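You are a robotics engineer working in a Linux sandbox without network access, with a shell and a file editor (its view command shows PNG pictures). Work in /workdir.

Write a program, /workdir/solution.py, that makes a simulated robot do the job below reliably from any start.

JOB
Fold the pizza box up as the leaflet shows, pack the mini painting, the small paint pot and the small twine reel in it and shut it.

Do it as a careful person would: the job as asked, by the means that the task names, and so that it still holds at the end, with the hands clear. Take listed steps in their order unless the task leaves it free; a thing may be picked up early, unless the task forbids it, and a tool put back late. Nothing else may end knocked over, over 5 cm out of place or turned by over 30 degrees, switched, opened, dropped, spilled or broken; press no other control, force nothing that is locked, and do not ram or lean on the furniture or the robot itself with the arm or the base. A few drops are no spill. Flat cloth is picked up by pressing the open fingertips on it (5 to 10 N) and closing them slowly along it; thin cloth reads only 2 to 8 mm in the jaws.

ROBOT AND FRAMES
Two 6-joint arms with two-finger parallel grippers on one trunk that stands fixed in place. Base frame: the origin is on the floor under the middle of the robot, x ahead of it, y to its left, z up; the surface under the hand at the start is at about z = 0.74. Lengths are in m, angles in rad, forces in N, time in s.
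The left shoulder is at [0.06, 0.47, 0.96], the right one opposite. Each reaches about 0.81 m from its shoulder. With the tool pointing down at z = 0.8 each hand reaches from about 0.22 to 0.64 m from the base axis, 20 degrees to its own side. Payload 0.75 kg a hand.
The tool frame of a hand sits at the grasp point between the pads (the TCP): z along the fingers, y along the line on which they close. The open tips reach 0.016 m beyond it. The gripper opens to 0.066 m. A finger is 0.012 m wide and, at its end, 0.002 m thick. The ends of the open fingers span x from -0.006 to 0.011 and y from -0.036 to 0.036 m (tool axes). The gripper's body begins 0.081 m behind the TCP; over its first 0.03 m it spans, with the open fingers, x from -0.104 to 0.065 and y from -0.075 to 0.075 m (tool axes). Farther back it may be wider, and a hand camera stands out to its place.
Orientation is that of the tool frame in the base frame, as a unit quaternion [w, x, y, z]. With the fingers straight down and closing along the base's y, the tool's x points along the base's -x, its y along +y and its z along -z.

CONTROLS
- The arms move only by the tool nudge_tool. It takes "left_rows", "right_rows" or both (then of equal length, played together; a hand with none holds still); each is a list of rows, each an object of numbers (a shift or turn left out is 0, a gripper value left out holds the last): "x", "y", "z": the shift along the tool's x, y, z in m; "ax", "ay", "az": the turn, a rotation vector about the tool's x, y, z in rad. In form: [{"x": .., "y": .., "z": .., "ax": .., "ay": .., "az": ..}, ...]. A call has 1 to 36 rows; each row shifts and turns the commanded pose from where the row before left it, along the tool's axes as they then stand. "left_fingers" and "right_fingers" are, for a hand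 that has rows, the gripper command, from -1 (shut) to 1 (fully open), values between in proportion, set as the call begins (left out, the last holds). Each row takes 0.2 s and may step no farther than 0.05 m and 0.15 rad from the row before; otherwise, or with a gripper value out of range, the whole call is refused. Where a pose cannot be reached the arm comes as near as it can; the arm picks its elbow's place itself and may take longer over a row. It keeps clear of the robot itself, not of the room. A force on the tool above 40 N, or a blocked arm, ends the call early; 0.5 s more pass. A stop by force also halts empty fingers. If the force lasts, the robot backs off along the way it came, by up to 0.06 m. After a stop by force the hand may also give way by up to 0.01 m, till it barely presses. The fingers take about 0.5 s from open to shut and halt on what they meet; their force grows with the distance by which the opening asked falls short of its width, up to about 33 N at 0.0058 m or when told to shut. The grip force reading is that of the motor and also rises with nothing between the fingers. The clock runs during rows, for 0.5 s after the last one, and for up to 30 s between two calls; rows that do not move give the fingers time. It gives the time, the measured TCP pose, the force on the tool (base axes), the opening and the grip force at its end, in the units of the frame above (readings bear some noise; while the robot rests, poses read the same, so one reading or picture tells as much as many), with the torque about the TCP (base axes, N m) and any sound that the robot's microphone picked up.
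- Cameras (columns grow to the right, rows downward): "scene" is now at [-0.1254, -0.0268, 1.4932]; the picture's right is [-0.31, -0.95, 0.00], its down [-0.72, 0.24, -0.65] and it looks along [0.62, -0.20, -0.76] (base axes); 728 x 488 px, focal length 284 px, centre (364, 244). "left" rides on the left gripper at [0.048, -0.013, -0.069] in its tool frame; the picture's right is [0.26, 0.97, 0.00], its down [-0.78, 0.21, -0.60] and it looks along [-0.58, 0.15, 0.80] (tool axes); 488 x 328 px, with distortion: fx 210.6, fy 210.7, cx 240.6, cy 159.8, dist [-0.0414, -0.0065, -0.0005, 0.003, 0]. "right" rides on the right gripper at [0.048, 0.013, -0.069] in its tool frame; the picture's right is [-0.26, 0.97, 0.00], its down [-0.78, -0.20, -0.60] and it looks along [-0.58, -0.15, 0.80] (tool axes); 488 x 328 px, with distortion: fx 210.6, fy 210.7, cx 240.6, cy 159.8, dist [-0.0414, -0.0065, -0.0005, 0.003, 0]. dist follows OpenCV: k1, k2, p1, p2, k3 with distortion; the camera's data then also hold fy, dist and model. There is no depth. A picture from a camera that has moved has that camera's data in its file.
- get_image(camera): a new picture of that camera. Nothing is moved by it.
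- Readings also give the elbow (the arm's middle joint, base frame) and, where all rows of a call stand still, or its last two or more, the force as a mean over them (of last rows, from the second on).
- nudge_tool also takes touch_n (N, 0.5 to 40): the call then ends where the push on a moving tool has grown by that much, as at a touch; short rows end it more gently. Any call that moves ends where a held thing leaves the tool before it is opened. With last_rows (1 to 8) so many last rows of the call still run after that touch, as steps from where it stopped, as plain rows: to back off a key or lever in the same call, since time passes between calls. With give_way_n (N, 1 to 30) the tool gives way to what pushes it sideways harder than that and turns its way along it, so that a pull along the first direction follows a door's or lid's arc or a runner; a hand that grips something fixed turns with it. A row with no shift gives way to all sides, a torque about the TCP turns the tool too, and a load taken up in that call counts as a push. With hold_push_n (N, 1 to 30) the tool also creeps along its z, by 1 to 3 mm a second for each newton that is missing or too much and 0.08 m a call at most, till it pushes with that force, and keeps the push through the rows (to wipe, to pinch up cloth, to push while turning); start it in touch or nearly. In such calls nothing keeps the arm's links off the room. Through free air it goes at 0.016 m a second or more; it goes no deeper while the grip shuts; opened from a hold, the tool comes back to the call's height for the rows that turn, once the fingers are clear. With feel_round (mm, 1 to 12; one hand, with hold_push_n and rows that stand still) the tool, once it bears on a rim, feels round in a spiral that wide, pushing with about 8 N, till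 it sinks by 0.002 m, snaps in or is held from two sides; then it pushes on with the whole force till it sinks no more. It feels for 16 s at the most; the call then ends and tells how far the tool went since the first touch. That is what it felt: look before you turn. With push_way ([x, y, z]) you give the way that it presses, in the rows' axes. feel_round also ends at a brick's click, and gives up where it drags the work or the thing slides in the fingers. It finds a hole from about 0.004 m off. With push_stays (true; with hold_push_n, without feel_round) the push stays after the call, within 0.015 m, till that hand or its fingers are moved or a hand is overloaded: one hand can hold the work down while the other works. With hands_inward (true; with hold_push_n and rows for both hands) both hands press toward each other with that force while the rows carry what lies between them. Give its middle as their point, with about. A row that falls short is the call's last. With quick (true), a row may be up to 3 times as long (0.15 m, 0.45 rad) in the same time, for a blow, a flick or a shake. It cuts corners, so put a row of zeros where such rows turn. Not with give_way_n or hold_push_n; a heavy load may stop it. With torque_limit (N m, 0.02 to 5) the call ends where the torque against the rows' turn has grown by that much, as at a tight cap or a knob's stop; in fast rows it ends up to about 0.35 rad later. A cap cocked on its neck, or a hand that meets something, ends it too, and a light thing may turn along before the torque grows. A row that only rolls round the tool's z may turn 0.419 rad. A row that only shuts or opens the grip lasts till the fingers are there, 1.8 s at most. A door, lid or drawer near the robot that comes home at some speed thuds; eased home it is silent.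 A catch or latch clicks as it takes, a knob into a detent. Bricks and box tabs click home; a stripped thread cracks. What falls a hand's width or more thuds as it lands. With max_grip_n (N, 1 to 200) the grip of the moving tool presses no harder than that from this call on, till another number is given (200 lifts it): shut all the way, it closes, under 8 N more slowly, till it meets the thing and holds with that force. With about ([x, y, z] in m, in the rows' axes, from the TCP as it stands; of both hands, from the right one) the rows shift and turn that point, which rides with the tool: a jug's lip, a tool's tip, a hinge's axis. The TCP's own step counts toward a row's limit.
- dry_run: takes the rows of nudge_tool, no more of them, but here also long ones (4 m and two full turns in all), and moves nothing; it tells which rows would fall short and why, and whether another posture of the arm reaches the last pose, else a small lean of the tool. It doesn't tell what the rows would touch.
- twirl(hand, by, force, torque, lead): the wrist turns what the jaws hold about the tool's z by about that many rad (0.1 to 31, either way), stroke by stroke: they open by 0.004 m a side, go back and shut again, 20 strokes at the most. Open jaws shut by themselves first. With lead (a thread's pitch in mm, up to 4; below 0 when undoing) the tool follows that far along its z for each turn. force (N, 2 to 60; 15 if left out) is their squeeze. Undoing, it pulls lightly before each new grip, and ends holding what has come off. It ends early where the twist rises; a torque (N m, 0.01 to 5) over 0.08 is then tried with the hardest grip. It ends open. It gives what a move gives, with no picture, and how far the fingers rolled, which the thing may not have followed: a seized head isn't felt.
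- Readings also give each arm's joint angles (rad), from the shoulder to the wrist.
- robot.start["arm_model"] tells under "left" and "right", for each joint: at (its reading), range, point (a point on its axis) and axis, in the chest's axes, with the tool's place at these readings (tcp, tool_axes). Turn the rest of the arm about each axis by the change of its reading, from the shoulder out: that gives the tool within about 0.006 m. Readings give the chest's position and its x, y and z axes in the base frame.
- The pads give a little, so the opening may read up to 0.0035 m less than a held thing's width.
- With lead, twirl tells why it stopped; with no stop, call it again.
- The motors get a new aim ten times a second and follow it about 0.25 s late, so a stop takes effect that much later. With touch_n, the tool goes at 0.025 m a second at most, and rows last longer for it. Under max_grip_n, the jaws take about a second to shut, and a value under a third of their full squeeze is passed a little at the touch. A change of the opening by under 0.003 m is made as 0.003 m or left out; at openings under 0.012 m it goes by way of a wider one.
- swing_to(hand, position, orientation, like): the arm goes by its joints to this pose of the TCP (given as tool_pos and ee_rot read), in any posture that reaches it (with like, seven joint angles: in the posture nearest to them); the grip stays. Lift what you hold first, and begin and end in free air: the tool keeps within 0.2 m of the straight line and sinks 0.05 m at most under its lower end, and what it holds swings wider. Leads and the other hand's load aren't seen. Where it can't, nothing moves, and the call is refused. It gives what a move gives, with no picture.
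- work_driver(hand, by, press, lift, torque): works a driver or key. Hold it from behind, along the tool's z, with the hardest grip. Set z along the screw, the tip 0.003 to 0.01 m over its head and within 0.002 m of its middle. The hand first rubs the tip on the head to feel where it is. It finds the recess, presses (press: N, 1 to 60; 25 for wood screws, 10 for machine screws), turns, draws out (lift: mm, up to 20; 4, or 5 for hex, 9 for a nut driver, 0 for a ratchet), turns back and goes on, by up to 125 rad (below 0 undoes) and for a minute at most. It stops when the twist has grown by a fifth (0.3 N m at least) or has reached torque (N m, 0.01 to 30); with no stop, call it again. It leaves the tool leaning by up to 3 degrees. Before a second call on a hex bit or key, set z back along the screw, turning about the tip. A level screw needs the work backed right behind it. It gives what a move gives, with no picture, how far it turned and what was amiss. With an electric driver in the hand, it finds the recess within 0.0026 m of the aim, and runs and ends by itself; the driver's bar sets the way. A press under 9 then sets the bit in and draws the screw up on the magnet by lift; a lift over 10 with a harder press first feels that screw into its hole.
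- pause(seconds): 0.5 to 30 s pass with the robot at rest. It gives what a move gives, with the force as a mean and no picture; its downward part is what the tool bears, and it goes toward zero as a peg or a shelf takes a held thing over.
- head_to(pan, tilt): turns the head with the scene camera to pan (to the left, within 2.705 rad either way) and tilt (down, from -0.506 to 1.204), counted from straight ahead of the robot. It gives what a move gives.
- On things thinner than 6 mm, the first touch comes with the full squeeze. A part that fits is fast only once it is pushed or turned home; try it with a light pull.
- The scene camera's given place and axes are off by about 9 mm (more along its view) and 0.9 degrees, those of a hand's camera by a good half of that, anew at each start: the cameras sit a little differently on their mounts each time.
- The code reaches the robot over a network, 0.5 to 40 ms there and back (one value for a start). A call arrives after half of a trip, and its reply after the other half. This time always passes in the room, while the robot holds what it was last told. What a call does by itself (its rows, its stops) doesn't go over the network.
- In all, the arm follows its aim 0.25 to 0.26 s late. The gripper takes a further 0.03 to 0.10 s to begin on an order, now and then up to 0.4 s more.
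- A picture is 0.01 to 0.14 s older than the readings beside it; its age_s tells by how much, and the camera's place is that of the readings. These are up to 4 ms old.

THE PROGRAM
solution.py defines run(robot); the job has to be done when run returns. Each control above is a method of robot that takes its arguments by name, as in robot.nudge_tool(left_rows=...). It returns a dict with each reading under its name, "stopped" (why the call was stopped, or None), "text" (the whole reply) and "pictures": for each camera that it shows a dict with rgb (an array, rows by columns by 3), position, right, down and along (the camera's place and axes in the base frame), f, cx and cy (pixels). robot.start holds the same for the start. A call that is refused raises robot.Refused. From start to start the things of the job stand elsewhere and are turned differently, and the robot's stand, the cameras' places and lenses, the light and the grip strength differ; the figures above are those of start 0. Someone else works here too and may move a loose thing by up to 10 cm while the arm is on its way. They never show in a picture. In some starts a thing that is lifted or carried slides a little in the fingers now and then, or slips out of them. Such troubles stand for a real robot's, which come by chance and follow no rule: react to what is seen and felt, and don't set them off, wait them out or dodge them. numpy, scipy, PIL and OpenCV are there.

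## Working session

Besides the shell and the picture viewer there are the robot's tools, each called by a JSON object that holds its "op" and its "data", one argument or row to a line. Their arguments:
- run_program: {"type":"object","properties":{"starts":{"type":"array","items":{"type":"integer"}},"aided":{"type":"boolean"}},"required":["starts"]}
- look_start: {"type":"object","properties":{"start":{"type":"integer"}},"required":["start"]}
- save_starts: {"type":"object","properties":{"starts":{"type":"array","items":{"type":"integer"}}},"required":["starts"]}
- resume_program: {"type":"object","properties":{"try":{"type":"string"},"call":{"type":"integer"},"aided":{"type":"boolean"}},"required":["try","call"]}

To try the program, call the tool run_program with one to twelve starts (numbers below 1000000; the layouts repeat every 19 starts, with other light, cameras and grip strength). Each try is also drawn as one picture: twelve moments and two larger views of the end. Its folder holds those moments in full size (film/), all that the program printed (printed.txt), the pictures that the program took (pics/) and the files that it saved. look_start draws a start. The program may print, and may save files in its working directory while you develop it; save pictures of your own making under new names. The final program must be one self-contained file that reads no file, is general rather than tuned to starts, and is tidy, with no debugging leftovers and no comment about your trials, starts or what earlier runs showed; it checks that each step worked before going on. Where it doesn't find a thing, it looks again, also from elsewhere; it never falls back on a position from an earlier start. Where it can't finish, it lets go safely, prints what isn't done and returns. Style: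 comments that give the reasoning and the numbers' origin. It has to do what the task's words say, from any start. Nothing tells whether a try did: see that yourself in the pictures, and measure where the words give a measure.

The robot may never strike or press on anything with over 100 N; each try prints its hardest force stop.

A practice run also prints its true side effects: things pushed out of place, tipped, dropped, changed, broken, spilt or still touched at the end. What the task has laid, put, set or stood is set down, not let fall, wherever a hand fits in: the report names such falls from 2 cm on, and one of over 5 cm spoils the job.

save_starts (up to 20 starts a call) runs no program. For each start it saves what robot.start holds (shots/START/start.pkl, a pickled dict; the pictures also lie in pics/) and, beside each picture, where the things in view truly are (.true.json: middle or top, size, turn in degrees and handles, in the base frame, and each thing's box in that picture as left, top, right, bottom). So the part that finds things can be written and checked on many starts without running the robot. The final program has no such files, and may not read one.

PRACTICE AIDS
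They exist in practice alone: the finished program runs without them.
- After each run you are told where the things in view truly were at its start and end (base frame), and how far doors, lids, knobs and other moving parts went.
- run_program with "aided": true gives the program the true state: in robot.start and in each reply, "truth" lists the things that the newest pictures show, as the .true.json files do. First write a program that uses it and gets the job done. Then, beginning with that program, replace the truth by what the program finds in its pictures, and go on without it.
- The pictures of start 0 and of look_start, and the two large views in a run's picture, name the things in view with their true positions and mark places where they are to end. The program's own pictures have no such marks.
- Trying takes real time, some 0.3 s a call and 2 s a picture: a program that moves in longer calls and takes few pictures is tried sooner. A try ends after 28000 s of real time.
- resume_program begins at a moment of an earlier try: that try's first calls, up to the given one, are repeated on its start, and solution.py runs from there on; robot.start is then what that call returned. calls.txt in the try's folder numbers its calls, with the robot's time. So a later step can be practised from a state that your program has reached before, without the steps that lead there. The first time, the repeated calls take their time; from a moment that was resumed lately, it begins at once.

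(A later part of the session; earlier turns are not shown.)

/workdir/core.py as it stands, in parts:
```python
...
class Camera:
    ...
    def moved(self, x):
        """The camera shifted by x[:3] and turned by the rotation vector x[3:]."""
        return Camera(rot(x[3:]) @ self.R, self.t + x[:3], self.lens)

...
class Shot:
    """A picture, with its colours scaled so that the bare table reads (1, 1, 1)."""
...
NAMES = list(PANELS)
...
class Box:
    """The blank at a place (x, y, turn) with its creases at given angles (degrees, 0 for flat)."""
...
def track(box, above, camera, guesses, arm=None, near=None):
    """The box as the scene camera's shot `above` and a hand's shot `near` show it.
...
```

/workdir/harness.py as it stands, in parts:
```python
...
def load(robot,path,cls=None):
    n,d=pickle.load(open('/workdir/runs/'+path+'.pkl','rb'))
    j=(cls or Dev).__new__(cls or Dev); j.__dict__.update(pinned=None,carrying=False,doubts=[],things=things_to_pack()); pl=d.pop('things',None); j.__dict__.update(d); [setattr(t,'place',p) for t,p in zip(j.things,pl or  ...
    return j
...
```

View /workdir/tmp/a.png

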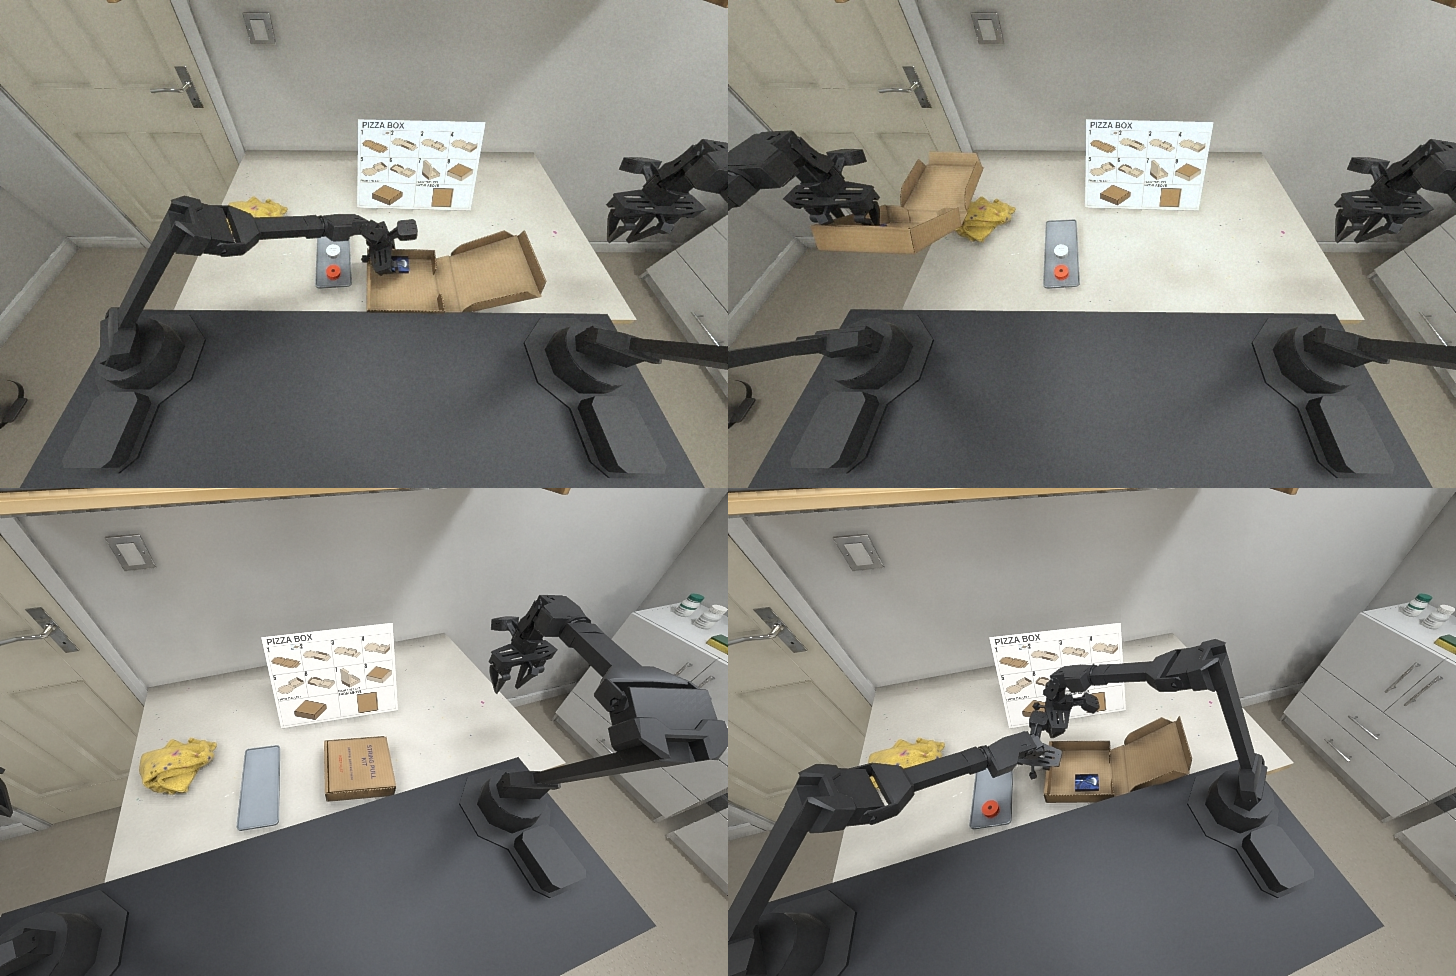

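```bash
cd /workdir && cat > t_mv.py <<'E'
import os; os.environ['OMP_NUM_THREADS']='1'; os.environ['OPENBLAS_NUM_THREADS']='1'
import sys,pickle,numpy as np,cv2,multiprocessing as mp
import core
from core import *
cv2.setNumThreads(1)
np.set_printoptions(precision=1,suppress=True,linewidth=200)
L=[f for f,s,_ in pickle.load(open('tmp/looks.pkl','rb')) if s>0.7]
rng=np.random.default_rng(int(sys.argv[1])); L=[(L[k],rng.uniform(0,6.3),rng.uniform(-.3,.3)) for k in rng.choice(len(L),int(sys.argv[2]),replace=False)]
def f(job):
    path,way,turn=job
    d=pickle.load(open(path,'rb'))
    above=Shot('scene',d['above']); cam=above.given.moved(d['err']); arm=d['arm']
    near=arm and Shot(arm.name,*d['near'])
    place=d['out'][0]+[0.1*np.cos(way),0.1*np.sin(way),turn]
    b,_,share=track(Box(place,d['box'][1]),above,cam,d['guesses'],arm,near)
    e=(b.place-d['out'][0])*[1e3,1e3,57.3]; da=b.angles-d['out'][1]; k=np.abs(da).argmax()
    if np.abs(e).max()>2.5 or abs(da[k])>10: return '%s was %.2f now %.2f %s %s %+.0f'%(path[5:],d['out'][3],share,e,NAMES[k],da[k])
with mp.Pool() as p:
    R=p.map(f,L)
print(len(L)); print('\n'.join(r for r in R if r))
E
time python3 t_mv.py 1 300
```

```text
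300
111_start13/look_0797.pkl was 0.88 now 0.89 [-0.  -0.1  0. ] near wing -12
111_start13/look_0840.pkl was 0.77 now 0.85 [0.2 0.3 0.3] near wing -16
real	1m10.356s
user	2m11.052s
sys	0m1.116s
```

```bash
cd /workdir && cp core.py solution.py && cp core.py old/core_152.py && python3 -m pyflakes solution.py; awk 'length>120' solution.py | wc -l
```

```text
0
python3.13: No module named pyflakes
```

{"op": "run_program", "data": {
  "starts": [1158,1141,1144,1146,1148,1151,1154,1156,1177,1159,1162,1196]
}}

```text
start 1158: the program ran to its end; ended at 1359 s after 978 calls; force stops 4, the hardest at 40 N; side effects: none; picture: runs/152_start1158/film.png
truly, at the start (base frame, m): pizza box middle [0.5, -0.242, 0.741], turned 178.0 degrees; mini painting middle [0.53, 0.095, 0.752], turned -110.0 degrees; pizza box inside top [0.5, -0.244, 0.743], turned 178.0 degrees; small paint pot middle [0.445, 0.125, 0.754], turned -110.0 degrees; small twine reel middle [0.372, 0.152, 0.754], turned -110.0 degrees; pizza box right side middle [0.384, -0.237, 0.741], turned to 0.0 degrees (shut 90.0, open 0.0); kit tray middle [0.454, 0.122, 0.745], turned -110.0 degrees; pizza box right back ear middle [0.38, -0.357, 0.741], turned to 0.0 degrees (shut 90.0, open 0.0); pizza box right front ear middle [0.39, -0.115, 0.741], turned to -0.0 degrees (shut 90.0, open 0.0); pizza box back wall middle [0.495, -0.363, 0.741], turned to -0.0 degrees (shut 90.0, open 0.0); pizza box inner wall middle [0.507, -0.067, 0.741], turned to 0.0 degrees (shut 90.0, open 0.0); pizza box wall top middle [0.506, -0.094, 0.741], turned to -0.0 degrees (shut 90.0, open 0.0); pizza box front wall middle [0.505, -0.121, 0.741], turned to -0.0 degrees (shut 90.0, open 0.0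); pizza box right lid wing middle [0.384, -0.477, 0.741], turned to 0.0 degrees (shut 90.0, open 0.0); pizza box left side middle [0.615, -0.247, 0.741], turned to 0.0 degrees (shut 90.0, open 0.0); pizza box lid middle [0.49, -0.478, 0.741], turned to 0.0 degrees (shut 90.0, open 0.0)
truly, at the end (base frame, m): pizza box middle [0.333, -0.153, 0.741], turned 177.0 degrees; mini painting middle [0.299, -0.184, 0.751], turned 177.0 degrees; pizza box inside top [0.333, -0.154, 0.743], turned 177.0 degrees; small paint pot middle [0.367, -0.18, 0.753], turned -7.0 degrees; small twine reel middle [0.343, -0.106, 0.753], turned 143.0 degrees; pizza box back wall middle [0.328, -0.25, 0.766], turned to 87.5 degrees (shut 90.0, open 0.0); pizza box right back ear middle [0.263, -0.243, 0.766], turned to 89.4 degrees (shut 90.0, open 0.0); pizza box left back ear middle [0.392, -0.249, 0.766], turned to 89.6 degrees (shut 90.0, open 0.0)
truly, parts that move: pizza box right side turns from 90 (shut) to 0 (open) degrees: 0 at the start, 0 to 145.8 on the way, 89.6 at the end; pizza box right back ear turns from 90 (shut) to 0 (open) degrees: 0 at the start, -25.6 to 172 on the way, 89.4 at the end; pizza box right front ear turns from 90 (shut) to 0 (open) degrees: -0 at the start, -25.6 to 165.1 on the way, 89.6 at the end; pizza box back wall turns from 90 (shut) to 0 (open) degrees: -0 at the start, -0.5 to 90.6 on the way, 87.5 at the end; pizza box inner wall turns from 90 (shut) to 0 (open) degrees: 0 at the start, -0.1 to 109.9 on the way, 95.8 at the end; pizza box wall top turns from 90 (shut) to 0 (open) degrees: -0 at the start, -0.2 to 97.1 on the way, 83.3 at the end; pizza box front wall turns from 90 (shut) to 0 (open) degrees: -0 at the start, -0 to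 92.6 on the way, 89.4 at the end; pizza box right lid wing turns from 90 (shut) to 0 (open) degrees: 0 at the start, 0 to 164.7 on the way, 93.5 at the end
Done after 74 s: finding the blank
Done after 226 s: the far side wall
Done after 357 s: the near side wall
Done after 417 s: the near back ear
Done after 482 s: the far back ear
Done after 542 s: the far front ear
Done after 599 s: the near front ear
Done after 627 s: the front wall
Done after 698 s: the inner wall
Done after 816 s: the far wing
Done after 968 s: the near wing
Done after 1073 s: the flap
Done after 1157 s: the back wall
Done after 1268 s: the packing
Done after 1359 s: shutting the lid
The box is folded, packed and shut.

start 1141: the program ran to its end; ended at 1306 s after 935 calls; force stops 7, the hardest at 40 N; side effects: none; picture: runs/152_start1141/film.png
truly, at the start (base frame, m): pizza box middle [0.348, -0.054, 0.741], turned 145.0 degrees; mini painting middle [0.514, 0.237, 0.752], turned -102.0 degrees; pizza box inside top [0.347, -0.056, 0.743], turned 145.0 degrees; small paint pot middle [0.426, 0.255, 0.754], turned -102.0 degrees; small twine reel middle [0.35, 0.271, 0.754], turned -102.0 degrees; pizza box right side middle [0.254, 0.013, 0.741], turned to 0.0 degrees (shut 90.0, open 0.0); pizza box right back ear middle [0.185, -0.086, 0.741], turned to 0.0 degrees (shut 90.0, open 0.0); pizza box back wall middle [0.279, -0.153, 0.741], turned to -0.0 degrees (shut 90.0, open 0.0); pizza box right front ear middle [0.325, 0.113, 0.741], turned to -0.0 degrees (shut 90.0, open 0.0); pizza box front wall middle [0.418, 0.044, 0.741], turned to -0.0 degrees (shut 90.0, open 0.0); pizza box left side middle [0.443, -0.121, 0.741], turned to 0.0 degrees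 (shut 90.0, open 0.0); pizza box wall top middle [0.434, 0.067, 0.741], turned to -0.0 degrees (shut 90.0, open 0.0); pizza box left back ear middle [0.373, -0.219, 0.741], turned to 0.0 degrees (shut 90.0, open 0.0); kit tray middle [0.436, 0.253, 0.745], turned -102.0 degrees; pizza box inner wall middle [0.45, 0.089, 0.741], turned to 0.0 degrees (shut 90.0, open 0.0); pizza box right lid wing middle [0.124, -0.189, 0.741], turned to 0.0 degrees (shut 90.0, open 0.0)
truly, at the end (base frame, m): pizza box middle [0.332, -0.061, 0.741], turned 170.0 degrees; mini painting middle [0.293, -0.095, 0.751], turned 169.0 degrees; pizza box inside top [0.332, -0.063, 0.743], turned 170.0 degrees; small paint pot middle [0.367, -0.1, 0.753], turned 7.0 degrees; small twine reel middle [0.348, -0.019, 0.753], turned 26.0 degrees; yellow t-shirt middle [0.515, 0.505, 0.762], its own corners (two of the hem, then the upper outer ends) [[0.565, 0.529, 0.743], [0.511, 0.5, 0.742], [0.482, 0.567, 0.741], [0.559, 0.39, 0.741]], the middle of its top edge [0.469, 0.47, 0.742], 22% lying open; kit tray middle [0.436, 0.253, 0.745], turned -102.0 degrees
truly, parts that move: pizza box right side turns from 90 (shut) to 0 (open) degrees: 0 at the start, 0 to 145.9 on the way, 89.6 at the end; pizza box right back ear turns from 90 (shut) to 0 (open) degrees: 0 at the start, -26.2 to 172 on the way, 89.7 at the end; pizza box back wall turns from 90 (shut) to 0 (open) degrees: -0 at the start, -0.4 to 90.7 on the way, 87.5 at the end; pizza box right front ear turns from 90 (shut) to 0 (open) degrees: -0 at the start, -26.2 to 165.3 on the way, 89.6 at the end; pizza box front wall turns from 90 (shut) to 0 (open) degrees: -0 at the start, -0 to 92.3 on the way, 89.5 at the end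; pizza box left side turns from 90 (shut) to 0 (open) degrees: 0 at the start, 0 to 150.8 on the way, 89.6 at the end; pizza box wall top turns from 90 (shut) to 0 (open) degrees: -0 at the start, -0.2 to 97.2 on the way, 80.7 at the end; pizza box left back ear turns from 90 (shut) to 0 (open) degrees: 0 at the start, -34.8 to 172 on the way, 89.7 at the end
Done after 88 s: finding the blank
Done after 187 s: the far side wall
Done after 422 s: the near side wall
Done after 482 s: the near back ear
Done after 519 s: the far back ear
Done after 581 s: the far front ear
Done after 647 s: the near front ear
Done after 675 s: the front wall
Done after 740 s: the inner wall
Done after 856 s: the far wing
Done after 990 s: the near wing
Done after 1036 s: the flap
Done after 1132 s: the back wall
Done after 1242 s: the packing
Done after 1306 s: shutting the lid
The box is folded, packed and shut.

start 1144: the program ran to its end; ended at 1244 s after 877 calls; force stops 4, the hardest at 47 N; side effects: none; picture: runs/152_start1144/film.png
truly, at the start (base frame, m): pizza box middle [0.349, -0.105, 0.741], turned -168.0 degrees; mini painting middle [0.441, 0.211, 0.752], turned -85.0 degrees; pizza box inside top [0.349, -0.107, 0.743], turned -168.0 degrees; small paint pot middle [0.351, 0.203, 0.754], turned -85.0 degrees; small twine reel middle [0.273, 0.196, 0.754], turned -85.0 degrees; kit tray middle [0.361, 0.204, 0.745], turned -85.0 degrees; pizza box right side middle [0.236, -0.129, 0.741], turned to 0.0 degrees (shut 90.0, open 0.0); pizza box inner wall middle [0.314, 0.066, 0.741], turned to 0.0 degrees (shut 90.0, open 0.0); pizza box front wall middle [0.325, 0.013, 0.741], turned to -0.0 degrees (shut 90.0, open 0.0); pizza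 box back wall middle [0.373, -0.223, 0.741], turned to -0.0 degrees (shut 90.0, open 0.0); pizza box left side middle [0.462, -0.082, 0.741], turned to 0.0 degrees (shut 90.0, open 0.0); pizza box wall top middle [0.319, 0.04, 0.741], turned to -0.0 degrees (shut 90.0, open 0.0); pizza box right front ear middle [0.211, -0.009, 0.741], turned to -0.0 degrees (shut 90.0, open 0.0); pizza box right back ear middle [0.26, -0.246, 0.741], turned to 0.0 degrees (shut 90.0, open 0.0); pizza box left front ear middle [0.437, 0.038, 0.741], turned to -0.0 degrees (shut 90.0, open 0.0); pizza box left back ear middle [0.486, -0.199, 0.741], turned to 0.0 degrees (shut 90.0, open 0.0)
truly, at the end (base frame, m): pizza box middle [0.348, -0.113, 0.741], turned 178.0 degrees; mini painting middle [0.316, -0.149, 0.751], turned 175.0 degrees; pizza box inside top [0.348, -0.114, 0.743], turned 178.0 degrees; small paint pot middle [0.384, -0.138, 0.753], turned 33.0 degrees; small twine reel middle [0.358, -0.07, 0.753], turned 48.0 degrees; yellow t-shirt middle [0.515, 0.455, 0.762], its own corners (two of the hem, then the upper outer ends) [[0.566, 0.478, 0.743], [0.511, 0.449, 0.742], [0.483, 0.517, 0.741], [0.559, 0.34, 0.741]], the middle of its top edge [0.47, 0.42, 0.742], 22% lying open; kit tray middle [0.361, 0.204, 0.745], turned -85.0 degrees; pizza box back wall middle [0.344, -0.21, 0.766], turned to 87.7 degrees (shut 90.0, open 0.0); pizza box right back ear middle [0.279, -0.203, 0.766], turned to 89.5 degrees (shut 90.0, open 0.0); pizza box left back ear middle [0.408, -0.209, 0.766], turned to 89.4 degrees (shut 90.0, open 0.0)
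truly, parts that move: pizza box right side turns from 90 (shut) to 0 (open) degrees: 0 at the start, 0 to 148.2 on the way, 89.6 at the end; pizza box inner wall turns from 90 (shut) to 0 (open) degrees: 0 at the start, -0.1 to 110.2 on the way, 98.2 at the end; pizza box front wall turns from 90 (shut) to 0 (open) degrees: -0 at the start, -0.6 to 90.8 on the way, 89.5 at the end; pizza box back wall turns from 90 (shut) to 0 (open) degrees: -0 at the start, -0.3 to 90.6 on the way, 87.7 at the end; pizza box left side turns from 90 (shut) to 0 (open) degrees: 0 at the start, 0 to 150.4 on the way, 89.7 at the end; pizza box wall top turns from 90 (shut) to 0 (open) degrees: -0 at the start, -0.2 to 97.3 on the way, 80.8 at the end; pizza box right front ear turns from 90 (shut) to 0 (open) degrees: -0 at the start, -32.9 to 165.1 on the way, 89.6 at the end; pizza box right back ear turns from 90 (shut) to 0 (open) degrees: 0 at the start, -32.9 to 172 on the way, 89.5 at the end
Done after 96 s: finding the blank
Done after 213 s: the far side wall
Done after 348 s: the near side wall
Done after 406 s: the near back ear
Done after 443 s: the far back ear
Done after 505 s: the far front ear
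Done after 563 s: the near front ear
Done after 592 s: the front wall
Done after 660 s: the inner wall
Done after 774 s: the far wing
Done after 888 s: the near wing
Done after 956 s: the flap
Done after 1048 s: the back wall
Done after 1158 s: the packing
Done after 1244 s: shutting the lid
The box is folded, packed and shut.

start 1146: the program ran to its end; ended at 1304 s after 943 calls; force stops 9, the hardest at 49 N; side effects: none; picture: runs/152_start1146/film.png
truly, at the start (base frame, m): pizza box middle [0.381, -0.15, 0.741], turned 161.0 degrees; mini painting middle [0.47, 0.118, 0.752], turned 88.0 degrees; pizza box inside top [0.38, -0.151, 0.743], turned 161.0 degrees; small paint pot middle [0.56, 0.116, 0.754], turned 88.0 degrees; small twine reel middle [0.638, 0.114, 0.754], turned 88.0 degrees; pizza box back wall middle [0.341, -0.264, 0.741], turned to -0.0 degrees (shut 90.0, open 0.0); pizza box right front ear middle [0.311, 0.004, 0.741], turned to -0.0 degrees (shut 90.0, open 0.0); pizza box left side middle [0.49, -0.187, 0.741], turned to 0.0 degrees (shut 90.0, open 0.0); pizza box right side middle [0.271, -0.112, 0.741], turned to 0.0 degrees (shut 90.0, open 0.0); pizza box left back ear middle [0.451, -0.301, 0.741], turned to 0.0 degrees (shut 90.0, open 0.0); pizza box right back ear middle [0.232, -0.226, 0.741], turned to 0.0 degrees (shut 90.0, open 0.0); pizza box inner wall middle [0.438, 0.016, 0.741], turned to 0.0 degrees (shut 90.0, open 0.0); pizza box wall top middle [0.429, -0.01, 0.741], turned to -0.0 degrees (shut 90.0, open 0.0); pizza box front wall middle [0.42, -0.036, 0.741], turned to -0.0 degrees (shut 90.0, open 0.0); pizza box lid middle [0.304, -0.373, 0.741], turned to 0.0 degrees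 (shut 90.0, open 0.0); pizza box left front ear middle [0.53, -0.072, 0.741], turned to -0.0 degrees (shut 90.0, open 0.0)
truly, at the end (base frame, m): pizza box middle [0.355, -0.04, 0.741], turned 175.0 degrees; mini painting middle [0.323, -0.073, 0.751], turned -7.0 degrees; pizza box inside top [0.355, -0.042, 0.743], turned 175.0 degrees; small paint pot middle [0.39, -0.068, 0.753], turned 113.0 degrees; small twine reel middle [0.369, 0.005, 0.753], turned 145.0 degrees; yellow t-shirt middle [0.515, 0.405, 0.762], its own corners (two of the hem, then the upper outer ends) [[0.565, 0.429, 0.743], [0.511, 0.4, 0.742], [0.482, 0.467, 0.741], [0.559, 0.29, 0.741]], the middle of its top edge [0.469, 0.37, 0.742], 22% lying open
truly, parts that move: pizza box back wall turns from 90 (shut) to 0 (open) degrees: -0 at the start, -0.5 to 90.6 on the way, 87.5 at the end; pizza box right front ear turns from 90 (shut) to 0 (open) degrees: -0 at the start, -25.7 to 167.3 on the way, 89.6 at the end; pizza box left side turns from 90 (shut) to 0 (open) degrees: 0 at the start, 0 to 147.9 on the way, 89.6 at the end; pizza box right side turns from 90 (shut) to 0 (open) degrees: 0 at the start, 0 to 145.6 on the way, 89.6 at the end; pizza box left back ear turns from 90 (shut) to 0 (open) degrees: 0 at the start, -25.7 to 172 on the way, 89.7 at the end; pizza box right back ear turns from 90 (shut) to 0 (open) degrees: 0 at the start, -25.7 to 172 on the way, 89.6 at the end; pizza box inner wall turns from 90 (shut) to 0 (open) degrees: 0 at the start, -0.1 to 109.8 on the way, 97.8 at the end; pizza box wall top turns from 90 (shut) to 0 (open) degrees: -0 at the start, -0.2 to 97 on the way, 81.2 at the end
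Done after 88 s: finding the blank
Done after 210 s: the far side wall
Done after 367 s: the near side wall
Done after 428 s: the near back ear
Done after 465 s: the far back ear
Done after 503 s: the far front ear
Done after 564 s: the near front ear
Done after 593 s: the front wall
Done after 664 s: the inner wall
Done after 800 s: the far wing
Done after 954 s: the near wing
Done after 1044 s: the flap
Done after 1127 s: the back wall
Done after 1239 s: the packing
Done after 1304 s: shutting the lid
The box is folded, packed and shut.

start 1148: the program ran to its end; ended at 1304 s after 938 calls; force stops 7, the hardest at 40 N; side effects: none; picture: runs/152_start1148/film.png
truly, at the start (base frame, m): pizza box middle [0.309, -0.058, 0.741], turned 166.0 degrees; mini painting middle [0.554, 0.288, 0.752], turned -93.0 degrees; pizza box inside top [0.309, -0.059, 0.743], turned 166.0 degrees; small paint pot middle [0.464, 0.293, 0.754], turned -93.0 degrees; small twine reel middle [0.386, 0.297, 0.754], turned -93.0 degrees; pizza box left side middle [0.421, -0.087, 0.741], turned to 0.0 degrees (shut 90.0, open 0.0); pizza box front wall middle [0.339, 0.059, 0.741], turned to -0.0 degrees (shut 90.0, open 0.0); pizza box left front ear middle [0.451, 0.032, 0.741], turned to -0.0 degrees (shut 90.0, open 0.0); pizza box wall top middle [0.346, 0.086, 0.741], turned to -0.0 degrees (shut 90.0, open 0.0); pizza box back wall middle [0.279, -0.175, 0.741], turned to -0.0 degrees (shut 90.0, open 0.0); pizza box right side middle [0.197, -0.029, 0.741], turned to 0.0 degrees (shut 90.0, open 0.0); pizza box inner wall middle [0.353, 0.112, 0.741], turned to 0.0 degrees (shut 90.0, open 0.0); pizza box left back ear middle [0.391, -0.203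, 0.741], turned to 0.0 degrees (shut 90.0, open 0.0); pizza box right front ear middle [0.228, 0.09, 0.741], turned to -0.0 degrees (shut 90.0, open 0.0); kit tray middle [0.474, 0.292, 0.745], turned -93.0 degrees; yellow t-shirt middle [0.515, 0.505, 0.762], its own corners (two of the hem, then the upper outer ends) [[0.565, 0.529, 0.743], [0.511, 0.5, 0.742], [0.482, 0.567, 0.741], [0.559, 0.39, 0.741]], the middle of its top edge [0.469, 0.47, 0.742], 22% lying open
truly, at the end (base frame, m): pizza box middle [0.338, -0.042, 0.741], turned 170.0 degrees; mini painting middle [0.301, -0.074, 0.751], turned 170.0 degrees; pizza box inside top [0.338, -0.044, 0.743], turned 170.0 degrees; small paint pot middle [0.373, -0.074, 0.753], turned 17.0 degrees; small twine reel middle [0.355, -0.002, 0.753], turned 16.0 degrees; yellow t-shirt middle [0.515, 0.505, 0.762], its own corners (two of the hem, then the upper outer ends) [[0.565, 0.529, 0.743], [0.511, 0.5, 0.742], [0.482, 0.567, 0.741], [0.559, 0.39, 0.741]], the middle of its top edge [0.469, 0.47, 0.742], 22% lying open; kit tray middle [0.474, 0.292, 0.745], turned -93.0 degrees
truly, parts that move: pizza box left side turns from 90 (shut) to 0 (open) degrees: 0 at the start, 0 to 147.8 on the way, 89.5 at the end; pizza box front wall turns from 90 (shut) to 0 (open) degrees: -0 at the start, -0.1 to 91.8 on the way, 89.5 at the end; pizza box left front ear turns from 90 (shut) to 0 (open) degrees: -0 at the start, -26.4 to 166.5 on the way, 89.6 at the end; pizza box wall top turns from 90 (shut) to 0 (open) degrees: -0 at the start, -0.2 to 96.5 on the way, 79.8 at the end; pizza box back wall turns from 90 (shut) to 0 (open) degrees: -0 at the start, -0.2 to 90.6 on the way, 88.6 at the end; pizza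 box right side turns from 90 (shut) to 0 (open) degrees: 0 at the start, 0 to 146 on the way, 89.5 at the end; pizza box inner wall turns from 90 (shut) to 0 (open) degrees: 0 at the start, -0.1 to 110.1 on the way, 99.3 at the end; pizza box left back ear turns from 90 (shut) to 0 (open) degrees: 0 at the start, -26.8 to 172 on the way, 91.1 at the end
Done after 87 s: finding the blank
Done after 206 s: the far side wall
Done after 368 s: the near side wall
Done after 427 s: the near back ear
Done after 463 s: the far back ear
Done after 523 s: the far front ear
Done after 582 s: the near front ear
Done after 631 s: the front wall
Done after 696 s: the inner wall
Done after 810 s: the far wing
Done after 959 s: the near wing
Done after 1034 s: the flap
Done after 1134 s: the back wall
Done after 1242 s: the packing
Done after 1304 s: shutting the lid
The box is folded, packed and shut.

start 1151: the program ran to its end; ended at 1424 s after 974 calls; force stops 3, the hardest at 40 N; side effects: none; picture: runs/152_start1151/film.png
truly, at the start (base frame, m): pizza box middle [0.383, -0.257, 0.741], turned -153.0 degrees; mini painting middle [0.508, 0.11, 0.752], turned -86.0 degrees; pizza box inside top [0.384, -0.258, 0.743], turned -153.0 degrees; small paint pot middle [0.418, 0.103, 0.754], turned -86.0 degrees; small twine reel middle [0.34, 0.097, 0.754], turned -86.0 degrees; pizza box right side middle [0.28, -0.308, 0.741], turned to 0.0 degrees (shut 90.0, open 0.0); pizza box front wall middle [0.329, -0.148, 0.741], turned to -0.0 degrees (shut 90.0, open 0.0); pizza box left side middle [0.486, -0.205, 0.741], turned to 0.0 degrees (shut 90.0, open 0.0); pizza box back wall middle [0.437, -0.365, 0.741], turned to -0.0 degrees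 (shut 90.0, open 0.0); pizza box wall top middle [0.317, -0.124, 0.741], turned to -0.0 degrees (shut 90.0, open 0.0); pizza box right front ear middle [0.225, -0.199, 0.741], turned to -0.0 degrees (shut 90.0, open 0.0); pizza box inner wall middle [0.305, -0.1, 0.741], turned to 0.0 degrees (shut 90.0, open 0.0); pizza box left front ear middle [0.432, -0.095, 0.741], turned to -0.0 degrees (shut 90.0, open 0.0); pizza box right back ear middle [0.333, -0.416, 0.741], turned to 0.0 degrees (shut 90.0, open 0.0); pizza box left back ear middle [0.54, -0.312, 0.741], turned to 0.0 degrees (shut 90.0, open 0.0); kit tray middle [0.428, 0.104, 0.745], turned -86.0 degrees
truly, at the end (base frame, m): pizza box middle [0.311, -0.194, 0.741], turned -177.0 degrees; mini painting middle [0.283, -0.227, 0.751], turned -177.0 degrees; pizza box inside top [0.311, -0.196, 0.743], turned -177.0 degrees; small paint pot middle [0.35, -0.219, 0.753], turned 8.0 degrees; small twine reel middle [0.318, -0.147, 0.753], turned 99.0 degrees; pizza box right back ear middle [0.252, -0.291, 0.766], turned to 89.5 degrees (shut 90.0, open 0.0); pizza box back wall middle [0.317, -0.292, 0.766], turned to 87.5 degrees (shut 90.0, open 0.0); pizza box left back ear middle [0.381, -0.284, 0.766], turned to 89.6 degrees (shut 90.0, open 0.0); yellow t-shirt middle [0.565, 0.405, 0.762], its own corners (two of the hem, then the upper outer ends) [[0.616, 0.428, 0.743], [0.561, 0.399, 0.742], [0.533, 0.467, 0.741], [0.609, 0.29, 0.741]], the middle of its top edge [0.52, 0.37, 0.742], 22% lying open; pizza box lid middle [0.312, -0.201, 0.786], turned to 94.5 degrees (shut 90.0, open 0.0); pizza box right lid wing middle [0.226, -0.203, 0.767], turned to 93.9 degrees (shut 90.0, open 0.0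); pizza box right side middle [0.22, -0.199, 0.766], turned to 89.6 degrees (shut 90.0, open 0.0)
truly, parts that move: pizza box right side turns from 90 (shut) to 0 (open) degrees: 0 at the start, 0 to 150.2 on the way, 89.6 at the end; pizza box front wall turns from 90 (shut) to 0 (open) degrees: -0 at the start, -0.4 to 90.7 on the way, 89.5 at the end; pizza box left side turns from 90 (shut) to 0 (open) degrees: 0 at the start, 0 to 149.9 on the way, 89.6 at the end; pizza box back wall turns from 90 (shut) to 0 (open) degrees: -0 at the start, -0.4 to 90.6 on the way, 87.5 at the end; pizza box wall top turns from 90 (shut) to 0 (open) degrees: -0 at the start, -0.2 to 97.5 on the way, 82.2 at the end; pizza box right front ear turns from 90 (shut) to 0 (open) degrees: -0 at the start, -32.8 to 166.3 on the way, 89.6 at the end; pizza box inner wall turns from 90 (shut) to 0 (open) degrees: 0 at the start, 0 to 109.4 on the way, 96.9 at the end; pizza box left front ear turns from 90 (shut) to 0 (open) degrees: -0 at the start, -34 to 166.6 on the way, 89.6 at the end
Done after 80 s: finding the blank
Done after 255 s: the far side wall
Done after 383 s: the near side wall
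Done after 444 s: the near back ear
Done after 481 s: the far back ear
Done after 542 s: the far front ear
Done after 601 s: the near front ear
Done after 654 s: the front wall
Done after 724 s: the inner wall
Done after 841 s: the far wing
Done after 989 s: the near wing
Done after 1075 s: the flap
Done after 1191 s: the back wall
Done after 1333 s: the packing
Done after 1424 s: shutting the lid
The box is folded, packed and shut.

start 1154: the program ran to its end; ended at 1412 s after 1004 calls; force stops 10, the hardest at 48 N; side effects: none; picture: runs/152_start1154/film.png
truly, at the start (base frame, m): pizza box middle [0.323, -0.203, 0.741], turned -179.0 degrees; mini painting middle [0.564, 0.121, 0.752], turned -72.0 degrees; pizza box inside top [0.323, -0.205, 0.743], turned -179.0 degrees; small paint pot middle [0.478, 0.093, 0.754], turned -72.0 degrees; small twine reel middle [0.404, 0.069, 0.754], turned -72.0 degrees; pizza box inner wall middle [0.32, -0.028, 0.741], turned to 0.0 degrees (shut 90.0, open 0.0); pizza box wall top middle [0.32, -0.055, 0.741], turned to -0.0 degrees (shut 90.0, open 0.0); kit tray middle [0.488, 0.096, 0.745], turned -72.0 degrees; pizza box front wall middle [0.321, -0.082, 0.741], turned to -0.0 degrees (shut 90.0, open 0.0); pizza box left front ear middle [0.436, -0.078, 0.741], turned to -0.0 degrees (shut 90.0, open 0.0); pizza box right front ear middle [0.205, -0.083, 0.741], turned to -0.0 degrees (shut 90.0, open 0.0); pizza box right side middle [0.208, -0.205, 0.741], turned to 0.0 degrees (shut 90.0, open 0.0); pizza box left side middle [0.439, -0.201, 0.741], turned to 0.0 degrees (shut 90.0, open 0.0); pizza box back wall middle [0.326, -0.324, 0.741], turned to -0.0 degrees (shut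 90.0, open 0.0); pizza box right back ear middle [0.21, -0.325, 0.741], turned to 0.0 degrees (shut 90.0, open 0.0); pizza box left back ear middle [0.441, -0.321, 0.741], turned to 0.0 degrees (shut 90.0, open 0.0)
truly, at the end (base frame, m): pizza box middle [0.303, -0.089, 0.741], turned 177.0 degrees; mini painting middle [0.273, -0.118, 0.751], turned 178.0 degrees; pizza box inside top [0.303, -0.09, 0.743], turned 177.0 degrees; small paint pot middle [0.336, -0.12, 0.753], turned 13.0 degrees; small twine reel middle [0.312, -0.041, 0.753], turned -76.0 degrees; yellow t-shirt middle [0.515, 0.355, 0.762], its own corners (two of the hem, then the upper outer ends) [[0.566, 0.378, 0.743], [0.511, 0.349, 0.742], [0.483, 0.417, 0.741], [0.559, 0.24, 0.741]], the middle of its top edge [0.47, 0.32, 0.742], 22% lying open
truly, parts that move: pizza box inner wall turns from 90 (shut) to 0 (open) degrees: 0 at the start, -0.1 to 109.1 on the way, 97.7 at the end; pizza box wall top turns from 90 (shut) to 0 (open) degrees: -0 at the start, -0.2 to 97.5 on the way, 81.3 at the end; pizza box front wall turns from 90 (shut) to 0 (open) degrees: -0 at the start, -0.2 to 90.8 on the way, 89.5 at the end; pizza box left front ear turns from 90 (shut) to 0 (open) degrees: -0 at the start, -30.6 to 167.9 on the way, 89.6 at the end; pizza box right front ear turns from 90 (shut) to 0 (open) degrees: -0 at the start, -27.2 to 165.8 on the way, 89.6 at the end; pizza box right side turns from 90 (shut) to 0 (open) degrees: 0 at the start, 0 to 146.2 on the way, 89.5 at the end; pizza box left side turns from 90 (shut) to 0 (open) degrees: 0 at the start, 0 to 149.8 on the way, 89.5 at the end; pizza box back wall turns from 90 (shut) to 0 (open) degrees: -0 at the start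, -0.3 to 90.6 on the way, 88.6 at the end
Done after 77 s: finding the blank
Done after 217 s: the far side wall
Done after 381 s: the near side wall
Done after 424 s: the near back ear
Done after 460 s: the far back ear
Done after 522 s: the far front ear
Done after 580 s: the near front ear
Done after 632 s: the front wall
Done after 701 s: the inner wall
Done after 840 s: the far wing
Done after 998 s: the near wing
Done after 1086 s: the flap
Done after 1171 s: the back wall
Done after 1324 s: the packing
Done after 1412 s: shutting the lid
The box is folded, packed and shut.

start 1156: the program ran to its end; ended at 1392 s after 966 calls; force stops 5, the hardest at 47 N; side effects: none; picture: runs/152_start1156/film.png
truly, at the start (base frame, m): pizza box middle [0.347, -0.064, 0.741], turned -171.0 degrees; mini painting middle [0.573, 0.232, 0.752], turned -118.0 degrees; pizza box inside top [0.348, -0.066, 0.743], turned -171.0 degrees; small paint pot middle [0.494, 0.275, 0.754], turned -118.0 degrees; small twine reel middle [0.426, 0.312, 0.754], turned -118.0 degrees; pizza box front wall middle [0.329, 0.056, 0.741], turned to -0.0 degrees (shut 90.0, open 0.0); pizza box left side middle [0.462, -0.047, 0.741], turned to 0.0 degrees (shut 90.0, open 0.0); pizza box right side middle [0.233, -0.081, 0.741], turned to 0.0 degrees (shut 90.0, open 0.0); pizza box wall top middle [0.325, 0.083, 0.741], turned to -0.0 degrees (shut 90.0, open 0.0); pizza box back wall middle [0.365, -0.183, 0.741], turned to -0.0 degrees (shut 90.0, open 0.0); yellow t-shirt middle [0.515, 0.505, 0.762], its own corners (two of the hem, then the upper outer ends) [[0.566, 0.528, 0.743], [0.511, 0.499, 0.742], [0.483, 0.567, 0.741], [0.559, 0.39,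 0.741]], the middle of its top edge [0.47, 0.47, 0.742], 22% lying open; pizza box left front ear middle [0.443, 0.074, 0.741], turned to -0.0 degrees (shut 90.0, open 0.0); pizza box inner wall middle [0.321, 0.109, 0.741], turned to 0.0 degrees (shut 90.0, open 0.0); pizza box right front ear middle [0.215, 0.04, 0.741], turned to -0.0 degrees (shut 90.0, open 0.0); kit tray middle [0.503, 0.27, 0.745], turned -118.0 degrees; pizza box left back ear middle [0.479, -0.166, 0.741], turned to 0.0 degrees (shut 90.0, open 0.0)
truly, at the end (base frame, m): pizza box middle [0.338, -0.046, 0.741], turned 171.0 degrees; mini painting middle [0.3, -0.071, 0.751], turned 172.0 degrees; pizza box inside top [0.338, -0.048, 0.743], turned 171.0 degrees; small paint pot middle [0.368, -0.078, 0.753], turned 113.0 degrees; small twine reel middle [0.355, -0.002, 0.753], turned 8.0 degrees; yellow t-shirt middle [0.515, 0.505, 0.762], its own corners (two of the hem, then the upper outer ends) [[0.566, 0.528, 0.743], [0.511, 0.499, 0.742], [0.483, 0.567, 0.741], [0.559, 0.39, 0.741]], the middle of its top edge [0.47, 0.47, 0.742], 22% lying open; kit tray middle [0.503, 0.27, 0.745], turned -118.0 degrees
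truly, parts that move: pizza box front wall turns from 90 (shut) to 0 (open) degrees: -0 at the start, -0 to 90.8 on the way, 89.5 at the end; pizza box left side turns from 90 (shut) to 0 (open) degrees: 0 at the start, 0 to 149 on the way, 89.6 at the end; pizza box right side turns from 90 (shut) to 0 (open) degrees: 0 at the start, 0 to 145.9 on the way, 89.6 at the end; pizza box wall top turns from 90 (shut) to 0 (open) degrees: -0 at the start, -0.2 to 97.3 on the way, 81.8 at the end; pizza box back wall turns from 90 (shut) to 0 (open) degrees: -0 at the start, -0.3 to 90.7 on the way, 88 at the end; pizza box left front ear turns from 90 (shut) to 0 (open) degrees: -0 at the start, -29.6 to 163.5 on the way, 89.6 at the end; pizza box inner wall turns from 90 (shut) to 0 (open) degrees: 0 at the start, 0 to 109.6 on the way, 97.5 at the end; pizza box right front ear turns from 90 (shut) to 0 (open) degrees: -0 at the start, -25.7 to 166.1 on the way, 89.6 at the end
Done after 96 s: finding the blank
Done after 272 s: the far side wall
Done after 448 s: the near side wall
Done after 509 s: the near back ear
Done after 545 s: the far back ear
Done after 607 s: the far front ear
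Done after 700 s: the near front ear
Done after 729 s: the front wall
Done after 793 s: the inner wall
Done after 917 s: the far wing
Done after 1056 s: the near wing
Done after 1110 s: the flap
Done after 1212 s: the back wall
Done after 1325 s: the packing
Done after 1392 s: shutting the lid
The box is folded, packed and shut.

start 1177: the program ran to its end; ended at 1372 s after 947 calls; force stops 6, the hardest at 40 N; side effects: none; picture: runs/152_start1177/film.png
truly, at the start (base frame, m): pizza box middle [0.5, -0.242, 0.741], turned 178.0 degrees; mini painting middle [0.53, 0.095, 0.752], turned -110.0 degrees; pizza box inside top [0.5, -0.244, 0.743], turned 178.0 degrees; small paint pot middle [0.445, 0.125, 0.754], turned -110.0 degrees; small twine reel middle [0.372, 0.152, 0.754], turned -110.0 degrees; pizza box right side middle [0.384, -0.237, 0.741], turned to 0.0 degrees (shut 90.0, open 0.0); pizza box right back ear middle [0.38, -0.357, 0.741], turned to 0.0 degrees (shut 90.0, open 0.0); pizza box right front ear middle [0.39, -0.115, 0.741], turned to -0.0 degrees (shut 90.0, open 0.0); pizza box back wall middle [0.495, -0.363, 0.741], turned to -0.0 degrees (shut 90.0, open 0.0); pizza box front wall middle [0.505, -0.121, 0.741], turned to -0.0 degrees (shut 90.0, open 0.0); pizza box wall top middle [0.506, -0.094, 0.741], turned to -0.0 degrees (shut 90.0, open 0.0); kit tray middle [0.454, 0.122, 0.745], turned -110.0 degrees; pizza box inner wall middle [0.507, -0.067, 0.741], turned to 0.0 degrees (shut 90.0, open 0.0); pizza box left side middle [0.615, -0.247, 0.741], turned to 0.0 degrees (shut 90.0, open 0.0); pizza box right lid wing middle [0.384, -0.477, 0.741], turned to 0.0 degrees (shut 90.0,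 open 0.0); pizza box left back ear middle [0.61, -0.367, 0.741], turned to 0.0 degrees (shut 90.0, open 0.0)
truly, at the end (base frame, m): pizza box middle [0.348, -0.157, 0.741], turned -178.0 degrees; mini painting middle [0.317, -0.189, 0.751], turned -179.0 degrees; pizza box inside top [0.348, -0.158, 0.743], turned -178.0 degrees; small paint pot middle [0.381, -0.18, 0.753], turned -2.0 degrees; small twine reel middle [0.352, -0.109, 0.753], turned 148.0 degrees; pizza box right back ear middle [0.287, -0.252, 0.766], turned to 90.0 degrees (shut 90.0, open 0.0); pizza box back wall middle [0.352, -0.254, 0.766], turned to 87.8 degrees (shut 90.0, open 0.0); pizza box left back ear middle [0.416, -0.247, 0.766], turned to 90.0 degrees (shut 90.0, open 0.0)
truly, parts that move: pizza box right side turns from 90 (shut) to 0 (open) degrees: 0 at the start, 0 to 146.9 on the way, 89.6 at the end; pizza box right back ear turns from 90 (shut) to 0 (open) degrees: 0 at the start, -27.9 to 172 on the way, 90 at the end; pizza box right front ear turns from 90 (shut) to 0 (open) degrees: -0 at the start, -27.9 to 165.6 on the way, 89.6 at the end; pizza box back wall turns from 90 (shut) to 0 (open) degrees: -0 at the start, -0.5 to 90.6 on the way, 87.8 at the end; pizza box front wall turns from 90 (shut) to 0 (open) degrees: -0 at the start, -0.1 to 92.1 on the way, 89.4 at the end; pizza box wall top turns from 90 (shut) to 0 (open) degrees: -0 at the start, -0.2 to 97.3 on the way, 83.8 at the end; pizza box inner wall turns from 90 (shut) to 0 (open) degrees: 0 at the start, 0 to 109.5 on the way, 95.3 at the end; pizza box left side turns from 90 (shut) to 0 (open) degrees: 0 at the start, 0 to 148.3 on the way, 89.6 at the end
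Done after 79 s: finding the blank
Done after 191 s: the far side wall
Done after 325 s: the near side wall
Done after 386 s: the near back ear
Done after 451 s: the far back ear
Done after 512 s: the far front ear
Done after 572 s: the near front ear
Done after 600 s: the front wall
Done after 709 s: the inner wall
Done after 827 s: the far wing
Done after 966 s: the near wing
Done after 1072 s: the flap
Done after 1160 s: the back wall
Done after 1274 s: the packing
Done after 1366 s: shutting the lid
The box is folded, packed and shut.

start 1159: the program ran to its end; ended at 1355 s after 943 calls; force stops 4, the hardest at 40 N; side effects: none; picture: runs/152_start1159/film.png
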